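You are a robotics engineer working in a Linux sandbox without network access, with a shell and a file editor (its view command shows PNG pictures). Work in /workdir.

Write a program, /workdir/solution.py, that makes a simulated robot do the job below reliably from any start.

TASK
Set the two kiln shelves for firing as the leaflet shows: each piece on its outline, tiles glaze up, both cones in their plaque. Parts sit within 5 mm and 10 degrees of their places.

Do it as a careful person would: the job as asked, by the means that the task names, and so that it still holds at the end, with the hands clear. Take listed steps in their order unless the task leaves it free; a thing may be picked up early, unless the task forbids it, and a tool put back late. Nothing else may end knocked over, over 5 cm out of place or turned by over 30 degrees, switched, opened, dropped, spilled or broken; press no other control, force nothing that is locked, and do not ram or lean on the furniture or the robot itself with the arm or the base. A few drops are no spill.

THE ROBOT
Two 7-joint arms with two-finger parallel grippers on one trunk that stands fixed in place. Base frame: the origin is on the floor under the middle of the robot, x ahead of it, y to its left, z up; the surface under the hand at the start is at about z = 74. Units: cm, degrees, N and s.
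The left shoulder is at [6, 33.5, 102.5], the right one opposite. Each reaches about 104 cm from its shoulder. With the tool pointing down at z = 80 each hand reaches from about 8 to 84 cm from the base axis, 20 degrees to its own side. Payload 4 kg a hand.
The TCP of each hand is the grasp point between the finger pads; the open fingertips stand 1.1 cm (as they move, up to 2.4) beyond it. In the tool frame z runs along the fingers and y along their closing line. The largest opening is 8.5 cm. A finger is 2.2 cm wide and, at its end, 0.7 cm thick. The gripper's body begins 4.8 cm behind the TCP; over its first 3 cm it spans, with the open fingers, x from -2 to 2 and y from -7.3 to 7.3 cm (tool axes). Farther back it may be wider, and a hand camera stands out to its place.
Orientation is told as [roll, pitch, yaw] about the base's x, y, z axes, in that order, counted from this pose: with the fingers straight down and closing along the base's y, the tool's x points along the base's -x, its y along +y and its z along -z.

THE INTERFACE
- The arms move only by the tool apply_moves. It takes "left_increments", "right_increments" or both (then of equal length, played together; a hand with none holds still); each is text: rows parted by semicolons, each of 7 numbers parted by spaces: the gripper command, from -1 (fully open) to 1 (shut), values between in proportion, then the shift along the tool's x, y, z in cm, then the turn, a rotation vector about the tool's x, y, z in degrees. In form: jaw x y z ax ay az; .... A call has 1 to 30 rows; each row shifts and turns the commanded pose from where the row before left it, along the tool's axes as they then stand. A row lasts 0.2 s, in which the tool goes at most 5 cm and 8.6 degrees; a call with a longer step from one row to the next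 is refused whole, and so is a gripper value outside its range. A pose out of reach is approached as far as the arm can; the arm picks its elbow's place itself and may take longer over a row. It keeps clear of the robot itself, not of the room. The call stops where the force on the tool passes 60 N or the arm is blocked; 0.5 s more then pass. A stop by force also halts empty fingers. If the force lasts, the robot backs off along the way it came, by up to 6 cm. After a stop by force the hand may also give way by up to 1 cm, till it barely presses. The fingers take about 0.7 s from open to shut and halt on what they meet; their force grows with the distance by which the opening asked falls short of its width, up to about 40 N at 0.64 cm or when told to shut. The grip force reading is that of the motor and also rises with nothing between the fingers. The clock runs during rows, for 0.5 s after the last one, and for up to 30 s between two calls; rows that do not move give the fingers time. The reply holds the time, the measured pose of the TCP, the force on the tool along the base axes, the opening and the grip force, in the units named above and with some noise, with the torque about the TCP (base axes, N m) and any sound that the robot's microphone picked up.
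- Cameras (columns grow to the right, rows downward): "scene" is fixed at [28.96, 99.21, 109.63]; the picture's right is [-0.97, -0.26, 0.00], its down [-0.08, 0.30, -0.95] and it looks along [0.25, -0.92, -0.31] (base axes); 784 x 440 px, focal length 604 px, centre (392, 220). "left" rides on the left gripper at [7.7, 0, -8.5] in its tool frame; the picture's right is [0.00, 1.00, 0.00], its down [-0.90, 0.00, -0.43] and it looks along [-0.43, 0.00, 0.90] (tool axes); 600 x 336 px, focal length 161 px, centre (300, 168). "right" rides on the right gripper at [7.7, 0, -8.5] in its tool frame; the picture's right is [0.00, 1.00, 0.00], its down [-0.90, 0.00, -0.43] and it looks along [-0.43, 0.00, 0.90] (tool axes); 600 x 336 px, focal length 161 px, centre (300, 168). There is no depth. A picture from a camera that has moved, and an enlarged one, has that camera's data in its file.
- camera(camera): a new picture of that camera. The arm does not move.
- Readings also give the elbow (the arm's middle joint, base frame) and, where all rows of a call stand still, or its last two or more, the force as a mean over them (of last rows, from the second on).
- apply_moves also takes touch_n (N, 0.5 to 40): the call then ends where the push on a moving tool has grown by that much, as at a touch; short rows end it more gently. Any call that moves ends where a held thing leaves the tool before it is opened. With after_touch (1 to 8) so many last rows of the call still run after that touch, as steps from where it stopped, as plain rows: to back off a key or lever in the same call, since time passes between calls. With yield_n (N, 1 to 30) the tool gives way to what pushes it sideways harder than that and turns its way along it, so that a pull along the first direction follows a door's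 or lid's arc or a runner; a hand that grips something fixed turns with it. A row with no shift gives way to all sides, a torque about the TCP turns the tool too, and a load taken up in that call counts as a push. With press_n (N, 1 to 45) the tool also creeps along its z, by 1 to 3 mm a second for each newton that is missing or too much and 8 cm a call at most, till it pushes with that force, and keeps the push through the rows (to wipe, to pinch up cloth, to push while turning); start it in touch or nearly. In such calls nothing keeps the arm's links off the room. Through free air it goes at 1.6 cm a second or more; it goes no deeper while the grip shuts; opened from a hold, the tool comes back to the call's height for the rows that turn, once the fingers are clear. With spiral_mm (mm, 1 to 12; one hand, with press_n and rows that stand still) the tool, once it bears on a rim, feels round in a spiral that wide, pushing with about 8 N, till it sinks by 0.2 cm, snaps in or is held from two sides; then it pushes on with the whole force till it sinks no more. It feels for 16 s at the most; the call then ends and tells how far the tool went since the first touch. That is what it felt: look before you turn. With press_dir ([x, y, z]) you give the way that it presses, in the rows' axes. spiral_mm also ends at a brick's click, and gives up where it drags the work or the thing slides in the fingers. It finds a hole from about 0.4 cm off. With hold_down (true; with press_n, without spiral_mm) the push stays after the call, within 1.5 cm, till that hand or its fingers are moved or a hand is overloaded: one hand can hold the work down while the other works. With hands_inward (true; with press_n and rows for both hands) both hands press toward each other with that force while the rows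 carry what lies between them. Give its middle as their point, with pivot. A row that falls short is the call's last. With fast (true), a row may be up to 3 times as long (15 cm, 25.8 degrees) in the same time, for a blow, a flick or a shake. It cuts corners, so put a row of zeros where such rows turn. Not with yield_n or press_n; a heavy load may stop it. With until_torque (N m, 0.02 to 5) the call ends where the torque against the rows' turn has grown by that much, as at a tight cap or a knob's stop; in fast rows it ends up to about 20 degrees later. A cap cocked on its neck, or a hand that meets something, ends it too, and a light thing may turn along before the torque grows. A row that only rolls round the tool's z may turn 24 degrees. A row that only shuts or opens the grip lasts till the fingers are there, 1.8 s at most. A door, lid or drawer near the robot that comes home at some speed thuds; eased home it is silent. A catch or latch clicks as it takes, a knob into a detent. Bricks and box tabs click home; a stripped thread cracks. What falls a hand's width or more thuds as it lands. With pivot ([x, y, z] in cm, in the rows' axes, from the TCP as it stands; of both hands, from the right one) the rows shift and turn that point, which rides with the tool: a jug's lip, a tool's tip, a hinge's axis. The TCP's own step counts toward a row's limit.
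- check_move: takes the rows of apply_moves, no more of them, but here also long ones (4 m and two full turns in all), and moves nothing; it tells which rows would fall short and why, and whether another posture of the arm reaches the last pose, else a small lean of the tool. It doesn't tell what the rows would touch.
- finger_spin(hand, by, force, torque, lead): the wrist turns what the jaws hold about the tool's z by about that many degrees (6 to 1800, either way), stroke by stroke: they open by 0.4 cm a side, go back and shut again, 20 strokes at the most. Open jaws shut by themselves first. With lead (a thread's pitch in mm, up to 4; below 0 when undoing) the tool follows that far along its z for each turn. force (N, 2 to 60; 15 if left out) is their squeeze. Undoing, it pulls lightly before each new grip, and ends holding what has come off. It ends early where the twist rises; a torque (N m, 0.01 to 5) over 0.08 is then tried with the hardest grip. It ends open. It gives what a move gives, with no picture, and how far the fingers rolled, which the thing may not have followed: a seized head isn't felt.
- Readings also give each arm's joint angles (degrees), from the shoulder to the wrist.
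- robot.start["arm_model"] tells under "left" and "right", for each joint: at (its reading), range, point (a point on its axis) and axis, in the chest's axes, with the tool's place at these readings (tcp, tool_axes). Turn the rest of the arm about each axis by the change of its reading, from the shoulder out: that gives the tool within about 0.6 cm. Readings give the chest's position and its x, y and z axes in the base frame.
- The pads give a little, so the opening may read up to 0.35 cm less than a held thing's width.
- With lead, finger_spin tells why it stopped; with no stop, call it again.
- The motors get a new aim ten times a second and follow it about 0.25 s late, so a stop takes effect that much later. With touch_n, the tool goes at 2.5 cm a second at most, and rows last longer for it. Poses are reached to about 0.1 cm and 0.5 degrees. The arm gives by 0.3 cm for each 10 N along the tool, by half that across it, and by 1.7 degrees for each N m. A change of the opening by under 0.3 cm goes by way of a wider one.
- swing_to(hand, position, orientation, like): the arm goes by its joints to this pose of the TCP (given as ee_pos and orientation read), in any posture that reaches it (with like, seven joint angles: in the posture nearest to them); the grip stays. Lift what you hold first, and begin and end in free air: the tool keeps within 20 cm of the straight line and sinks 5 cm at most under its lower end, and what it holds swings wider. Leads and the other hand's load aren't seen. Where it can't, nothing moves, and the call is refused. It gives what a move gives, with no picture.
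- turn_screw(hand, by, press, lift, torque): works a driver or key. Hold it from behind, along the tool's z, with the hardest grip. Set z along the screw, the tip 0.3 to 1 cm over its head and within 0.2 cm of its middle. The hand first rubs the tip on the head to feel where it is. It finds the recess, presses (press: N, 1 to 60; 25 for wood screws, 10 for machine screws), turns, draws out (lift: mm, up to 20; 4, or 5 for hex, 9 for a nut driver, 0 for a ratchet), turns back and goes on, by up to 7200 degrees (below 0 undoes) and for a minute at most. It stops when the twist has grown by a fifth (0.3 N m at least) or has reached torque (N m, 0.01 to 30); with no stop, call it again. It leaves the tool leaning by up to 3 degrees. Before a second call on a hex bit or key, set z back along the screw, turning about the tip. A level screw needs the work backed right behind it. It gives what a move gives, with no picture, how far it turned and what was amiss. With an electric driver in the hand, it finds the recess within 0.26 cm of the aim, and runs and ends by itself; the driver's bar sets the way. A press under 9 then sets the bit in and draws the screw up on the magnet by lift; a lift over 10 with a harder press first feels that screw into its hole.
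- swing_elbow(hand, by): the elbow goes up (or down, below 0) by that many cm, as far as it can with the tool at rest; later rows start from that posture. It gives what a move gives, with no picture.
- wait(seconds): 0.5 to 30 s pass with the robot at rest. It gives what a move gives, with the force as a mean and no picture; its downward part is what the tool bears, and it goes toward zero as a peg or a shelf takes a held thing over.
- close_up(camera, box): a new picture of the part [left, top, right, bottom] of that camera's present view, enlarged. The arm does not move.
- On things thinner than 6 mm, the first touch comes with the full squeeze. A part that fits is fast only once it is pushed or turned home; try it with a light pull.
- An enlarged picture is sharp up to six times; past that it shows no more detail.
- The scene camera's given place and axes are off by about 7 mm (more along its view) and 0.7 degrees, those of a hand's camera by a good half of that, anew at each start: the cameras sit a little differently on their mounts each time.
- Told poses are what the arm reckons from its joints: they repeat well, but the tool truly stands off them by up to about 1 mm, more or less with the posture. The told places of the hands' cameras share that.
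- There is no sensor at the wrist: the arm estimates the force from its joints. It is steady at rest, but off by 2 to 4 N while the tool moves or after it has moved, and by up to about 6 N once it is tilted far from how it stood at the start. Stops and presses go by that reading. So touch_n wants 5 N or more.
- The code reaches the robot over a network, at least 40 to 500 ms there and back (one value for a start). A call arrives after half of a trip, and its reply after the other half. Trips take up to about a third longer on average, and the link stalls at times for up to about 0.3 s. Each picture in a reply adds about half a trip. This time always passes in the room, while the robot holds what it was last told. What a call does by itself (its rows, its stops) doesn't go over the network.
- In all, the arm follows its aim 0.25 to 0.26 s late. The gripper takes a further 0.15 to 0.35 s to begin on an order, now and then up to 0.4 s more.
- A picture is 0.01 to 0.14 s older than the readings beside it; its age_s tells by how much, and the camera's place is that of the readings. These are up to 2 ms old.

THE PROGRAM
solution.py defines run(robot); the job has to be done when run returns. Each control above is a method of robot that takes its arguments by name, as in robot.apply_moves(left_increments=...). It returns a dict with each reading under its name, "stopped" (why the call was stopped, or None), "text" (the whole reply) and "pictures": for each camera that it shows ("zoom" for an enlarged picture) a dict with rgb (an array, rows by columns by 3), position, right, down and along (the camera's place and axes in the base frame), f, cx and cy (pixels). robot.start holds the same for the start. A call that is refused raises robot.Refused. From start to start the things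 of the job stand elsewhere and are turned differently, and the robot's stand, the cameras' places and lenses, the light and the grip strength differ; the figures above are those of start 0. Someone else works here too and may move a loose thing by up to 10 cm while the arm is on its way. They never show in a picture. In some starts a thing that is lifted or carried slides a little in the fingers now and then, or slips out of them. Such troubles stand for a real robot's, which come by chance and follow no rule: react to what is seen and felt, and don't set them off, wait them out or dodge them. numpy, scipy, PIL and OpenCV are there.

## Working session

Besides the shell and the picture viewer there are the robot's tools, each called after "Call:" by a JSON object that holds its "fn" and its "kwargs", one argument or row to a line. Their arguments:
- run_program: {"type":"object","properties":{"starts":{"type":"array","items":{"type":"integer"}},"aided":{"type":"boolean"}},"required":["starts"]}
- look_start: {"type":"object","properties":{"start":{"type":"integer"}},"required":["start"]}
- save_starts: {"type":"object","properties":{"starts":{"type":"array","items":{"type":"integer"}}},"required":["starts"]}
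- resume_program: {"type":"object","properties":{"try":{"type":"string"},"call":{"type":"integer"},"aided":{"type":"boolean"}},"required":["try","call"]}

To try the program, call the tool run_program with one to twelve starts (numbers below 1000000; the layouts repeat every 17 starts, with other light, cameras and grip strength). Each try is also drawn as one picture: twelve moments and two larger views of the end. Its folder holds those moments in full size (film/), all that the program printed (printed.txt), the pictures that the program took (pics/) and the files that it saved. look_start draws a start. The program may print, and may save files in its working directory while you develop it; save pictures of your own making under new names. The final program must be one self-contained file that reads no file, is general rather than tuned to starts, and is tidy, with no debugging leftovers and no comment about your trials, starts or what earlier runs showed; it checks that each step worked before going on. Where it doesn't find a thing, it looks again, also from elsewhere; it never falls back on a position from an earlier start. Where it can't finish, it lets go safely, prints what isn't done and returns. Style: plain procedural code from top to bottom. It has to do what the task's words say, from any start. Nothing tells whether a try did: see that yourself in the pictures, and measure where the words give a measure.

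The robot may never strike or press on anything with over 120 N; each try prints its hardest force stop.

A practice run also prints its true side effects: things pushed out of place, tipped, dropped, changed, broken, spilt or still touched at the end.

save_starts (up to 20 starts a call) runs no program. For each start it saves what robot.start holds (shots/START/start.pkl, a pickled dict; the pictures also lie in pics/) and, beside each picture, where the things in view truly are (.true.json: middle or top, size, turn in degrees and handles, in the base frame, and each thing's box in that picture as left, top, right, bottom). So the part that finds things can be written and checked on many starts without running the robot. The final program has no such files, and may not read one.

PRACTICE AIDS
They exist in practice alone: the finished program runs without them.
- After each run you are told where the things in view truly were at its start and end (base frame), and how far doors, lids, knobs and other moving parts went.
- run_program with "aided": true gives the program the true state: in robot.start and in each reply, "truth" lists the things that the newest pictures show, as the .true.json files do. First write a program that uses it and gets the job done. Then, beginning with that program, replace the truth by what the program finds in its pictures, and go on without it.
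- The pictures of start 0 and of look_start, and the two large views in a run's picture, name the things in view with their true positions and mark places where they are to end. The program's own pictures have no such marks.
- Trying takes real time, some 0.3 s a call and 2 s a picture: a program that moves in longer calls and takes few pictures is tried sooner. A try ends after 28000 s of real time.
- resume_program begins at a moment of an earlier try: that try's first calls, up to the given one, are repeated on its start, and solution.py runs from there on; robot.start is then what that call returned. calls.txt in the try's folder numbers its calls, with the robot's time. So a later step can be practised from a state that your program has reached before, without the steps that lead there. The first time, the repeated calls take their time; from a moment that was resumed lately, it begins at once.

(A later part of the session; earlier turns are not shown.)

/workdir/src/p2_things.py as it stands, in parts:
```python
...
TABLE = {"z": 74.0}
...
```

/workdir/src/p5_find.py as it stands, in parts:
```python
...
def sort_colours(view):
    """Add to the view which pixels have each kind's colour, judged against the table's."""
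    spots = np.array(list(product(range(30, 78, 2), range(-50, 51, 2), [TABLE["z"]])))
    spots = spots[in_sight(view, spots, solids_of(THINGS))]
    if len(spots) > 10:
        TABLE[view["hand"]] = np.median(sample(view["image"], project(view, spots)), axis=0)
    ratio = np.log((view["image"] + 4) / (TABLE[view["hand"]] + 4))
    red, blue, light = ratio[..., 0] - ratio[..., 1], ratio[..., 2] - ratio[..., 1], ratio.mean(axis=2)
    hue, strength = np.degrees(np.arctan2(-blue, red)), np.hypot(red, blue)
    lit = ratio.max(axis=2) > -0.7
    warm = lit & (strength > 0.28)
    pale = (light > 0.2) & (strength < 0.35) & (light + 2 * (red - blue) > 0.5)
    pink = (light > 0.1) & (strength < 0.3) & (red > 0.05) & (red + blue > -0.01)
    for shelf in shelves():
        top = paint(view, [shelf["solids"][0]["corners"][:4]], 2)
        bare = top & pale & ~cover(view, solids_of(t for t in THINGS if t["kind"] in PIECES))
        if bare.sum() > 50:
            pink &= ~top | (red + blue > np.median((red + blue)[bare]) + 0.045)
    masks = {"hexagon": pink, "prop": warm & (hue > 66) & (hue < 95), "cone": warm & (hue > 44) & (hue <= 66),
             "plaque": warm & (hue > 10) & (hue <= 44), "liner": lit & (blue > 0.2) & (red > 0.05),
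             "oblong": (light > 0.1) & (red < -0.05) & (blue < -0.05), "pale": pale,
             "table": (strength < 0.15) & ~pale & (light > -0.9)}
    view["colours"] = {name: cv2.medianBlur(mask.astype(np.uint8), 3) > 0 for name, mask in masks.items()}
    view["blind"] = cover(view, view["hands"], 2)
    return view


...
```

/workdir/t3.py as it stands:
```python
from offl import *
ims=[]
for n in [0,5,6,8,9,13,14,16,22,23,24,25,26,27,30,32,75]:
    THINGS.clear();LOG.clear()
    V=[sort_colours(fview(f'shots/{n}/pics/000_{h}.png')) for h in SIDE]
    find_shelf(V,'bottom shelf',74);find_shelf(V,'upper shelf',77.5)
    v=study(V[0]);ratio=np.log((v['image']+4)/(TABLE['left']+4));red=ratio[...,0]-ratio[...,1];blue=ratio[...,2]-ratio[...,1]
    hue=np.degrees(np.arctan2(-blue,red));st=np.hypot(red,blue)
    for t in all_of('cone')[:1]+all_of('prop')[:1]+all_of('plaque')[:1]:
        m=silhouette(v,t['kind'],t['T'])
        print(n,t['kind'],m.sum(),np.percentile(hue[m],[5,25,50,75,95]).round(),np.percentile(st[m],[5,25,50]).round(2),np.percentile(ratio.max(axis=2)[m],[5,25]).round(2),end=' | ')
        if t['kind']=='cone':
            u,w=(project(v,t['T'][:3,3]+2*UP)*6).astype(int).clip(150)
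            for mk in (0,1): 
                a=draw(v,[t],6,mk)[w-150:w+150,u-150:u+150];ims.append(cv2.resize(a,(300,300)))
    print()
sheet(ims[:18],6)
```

View /workdir/my/m.png

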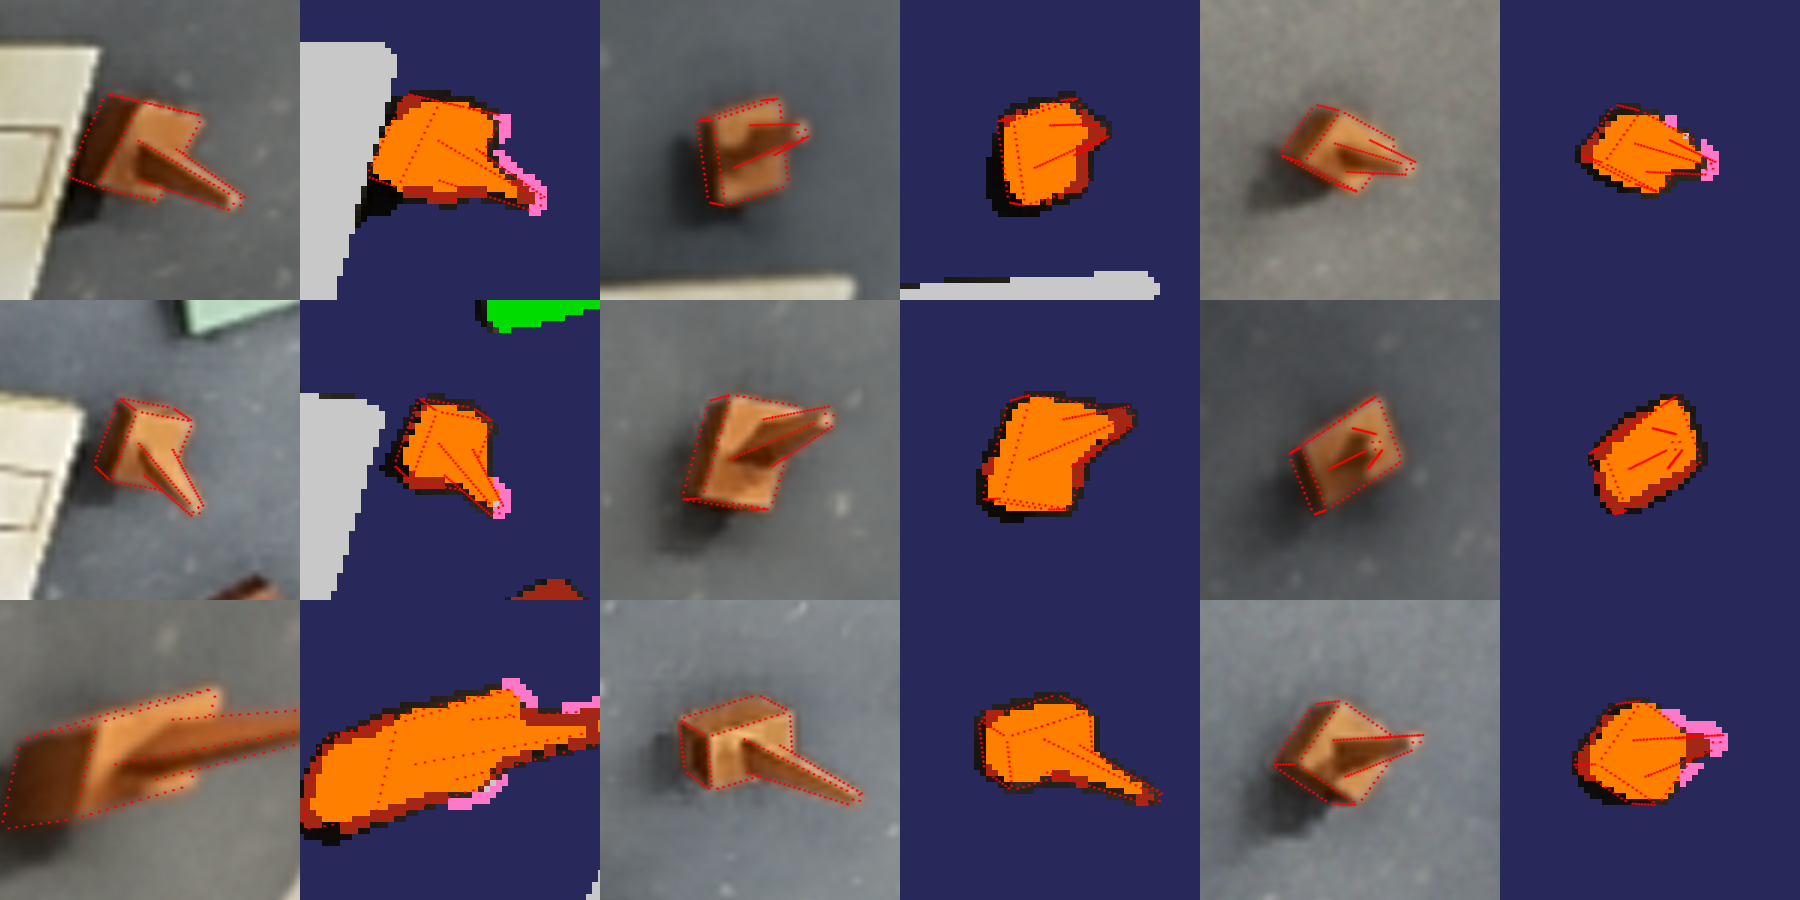

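```bash
cd /workdir && python3 - <<'EOF'
s=open('src/p5_find.py').read()
a=s.index("    ratio = np.log(");b=s.index("    pale = ")
s=s[:a]+"""    ratio = (view["image"] + 4) / (TABLE[view["hand"]] + 4)
    grey = ratio.mean(axis=2)
    red, blue, light = (ratio[..., 0] - ratio[..., 1]) / grey, (ratio[..., 2] - ratio[..., 1]) / grey, np.log(grey)
    hue, strength = np.degrees(np.arctan2(-blue, red)), np.hypot(red, blue)
    lit = ratio.max(axis=2) > 0.4
    warm = lit & (strength > 0.26)
"""+s[b:]
s=s.replace("""warm & (hue > 66) & (hue < 95), "cone": warm & (hue > 44) & (hue <= 66)""","""warm & (hue > 58) & (hue < 90), "cone": warm & (hue > 29) & (hue < 52)""").replace("(hue > 10) & (hue <= 44)","(hue > 10) & (hue < 30)")
open('src/p5_find.py','w').write(s)
s=open('t3.py').read()
s=s.replace("ratio=np.log((v['image']+4)/(TABLE['left']+4));red=ratio[...,0]-ratio[...,1];blue=ratio[...,2]-ratio[...,1]","ratio=((v['image']+4)/(TABLE['left']+4));red=(ratio[...,0]-ratio[...,1])/ratio.mean(axis=2);blue=(ratio[...,2]-ratio[...,1])/ratio.mean(axis=2)")
s=s.replace(",np.percentile(ratio.max(axis=2)[m],[5,25]).round(2)","")
open('t3.py','w').write(s)
EOF
python3 t3.py; python3 t2.py | tail -6
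```

```text
0 cone 513 [26. 30. 33. 37. 44.] [0.29 0.54 0.68] | 0 prop 347 [68. 69. 70. 72. 73.] [0.24 0.33 0.38] | 0 plaque 1019 [15. 21. 22. 24. 26.] [0.22 0.5  0.56] | 
5 cone 319 [29. 32. 33. 36. 40.] [0.35 0.58 0.71] | 5 prop 291 [69. 70. 72. 73. 75.] [0.08 0.34 0.39] | 5 plaque 1796 [14. 21. 23. 24. 26.] [0.43 0.57 0.6 ] | 
6 cone 225 [28. 32. 34. 35. 38.] [0.37 0.58 0.72] | 6 prop 325 [67. 70. 71. 72. 72.] [0.33 0.39 0.42] | 6 plaque 504 [19. 22. 22. 23. 25.] [0.29 0.51 0.59] | 
8 cone 176 [29. 35. 37. 41. 44.] [0.31 0.47 0.64] | 
9 cone 202 [28. 32. 36. 41. 44.] [0.35 0.52 0.63] | 9 prop 272 [38. 66. 68. 69. 71.] [0.06 0.32 0.4 ] | 9 plaque 536 [19. 22. 23. 24. 26.] [0.36 0.52 0.57] | 
13 cone 304 [30. 32. 34. 37. 39.] [0.37 0.6  0.74] | 13 prop 321 [64. 67. 69. 72. 73.] [0.34 0.39 0.43] | 
14 cone 200 [28. 32. 34. 37. 42.] [0.4  0.57 0.71] | 14 prop 331 [67. 68. 71. 73. 74.] [0.29 0.37 0.4 ] | 
16 cone 672 [26. 30. 32. 36. 41.] [0.36 0.59 0.75] | 16 prop 319 [70. 71. 73. 75. 75.] [0.32 0.37 0.4 ] | 16 plaque 984 [21. 23. 24. 26. 81.] [0.07 0.43 0.59] | 
22 cone 173 [28. 31. 34. 37. 39.] [0.34 0.52 0.66] | 22 prop 410 [63. 68. 72. 74. 75.] [0.24 0.33 0.35] | 22 plaque 826 [19. 22. 22. 23. 25.] [0.37 0.54 0.59] | 
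23 cone 349 [25. 31. 34. 35. 39.] [0.33 0.56 0.72] | 23 prop 411 [65. 68. 71. 73. 74.] [0.33 0.39 0.41] | 23 plaque 627 [20. 22. 23. 24. 26.] [0.3  0.51 0.59] | 
24 cone 275 [30. 33. 36. 40. 45.] [0.39 0.55 0.65] | 24 prop 342 [66. 68. 71. 73. 74.] [0.29 0.35 0.38] | 24 plaque 890 [18. 23. 25. 27. 30.] [0.35 0.48 0.53] | 
25 cone 238 [28. 33. 36. 40. 43.] [0.33 0.53 0.66] | 25 prop 237 [67. 69. 70. 71. 72.] [0.27 0.35 0.39] | 
26 cone 193 [28. 33. 36. 38. 40.] [0.37 0.55 0.66] | 26 prop 256 [18. 59. 67. 69. 70.] [0.04 0.12 0.34] | 26 plaque 530 [19. 21. 22. 23. 25.] [0.34 0.53 0.59] | 
27 cone 157 [32. 34. 36. 38. 42.] [0.4  0.54 0.67] | 27 prop 228 [66. 69. 70. 70. 71.] [0.24 0.31 0.34] | 
30 cone 259 [31. 34. 36. 39. 42.] [0.35 0.58 0.68] | 30 prop 352 [60. 67. 69. 72. 73.] [0.3  0.36 0.41] | 
32 cone 292 [29. 32. 36. 38. 43.] [0.33 0.56 0.65] | 32 prop 906 [66. 68. 69. 70. 71.] [0.26 0.34 0.41] | 32 plaque 664 [16. 21. 23. 25. 54.] [0.13 0.41 0.57] | 
75 cone 218 [28. 31. 33. 36. 37.] [0.35 0.54 0.71] | 75 prop 284 [66. 68. 70. 72. 73.] [0.29 0.36 0.41] | 75 plaque 712 [20. 22. 23. 24. 26.] [0.41 0.54 0.58] | 
prop 71 [[0.89, 0.92, 0.96], [0.68, 0.76, 0.84], [0.66, 0.84, 1.0]]
cone 41 [[0.61, 0.7, 0.87], [0.67, 0.76, 0.83], [0.92, 0.97, 1.0]]
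plaque 16 [[0.92, 0.94, 0.98], [0.57, 0.59, 0.75], [0.81, 0.89, 0.98]]
oblong 31 [[0.84, 0.94, 0.99], [0.84, 0.94, 1.0], [0.92, 0.96, 0.99]]
hexagon 178 [[0.92, 0.98, 0.99], [0.9, 1.0, 1.0], [0.96, 1.0, 1.0]]
liner 16 [[0.94, 0.98, 1.0], [0.79, 0.95, 1.0], [0.97, 0.98, 1.0]]
```

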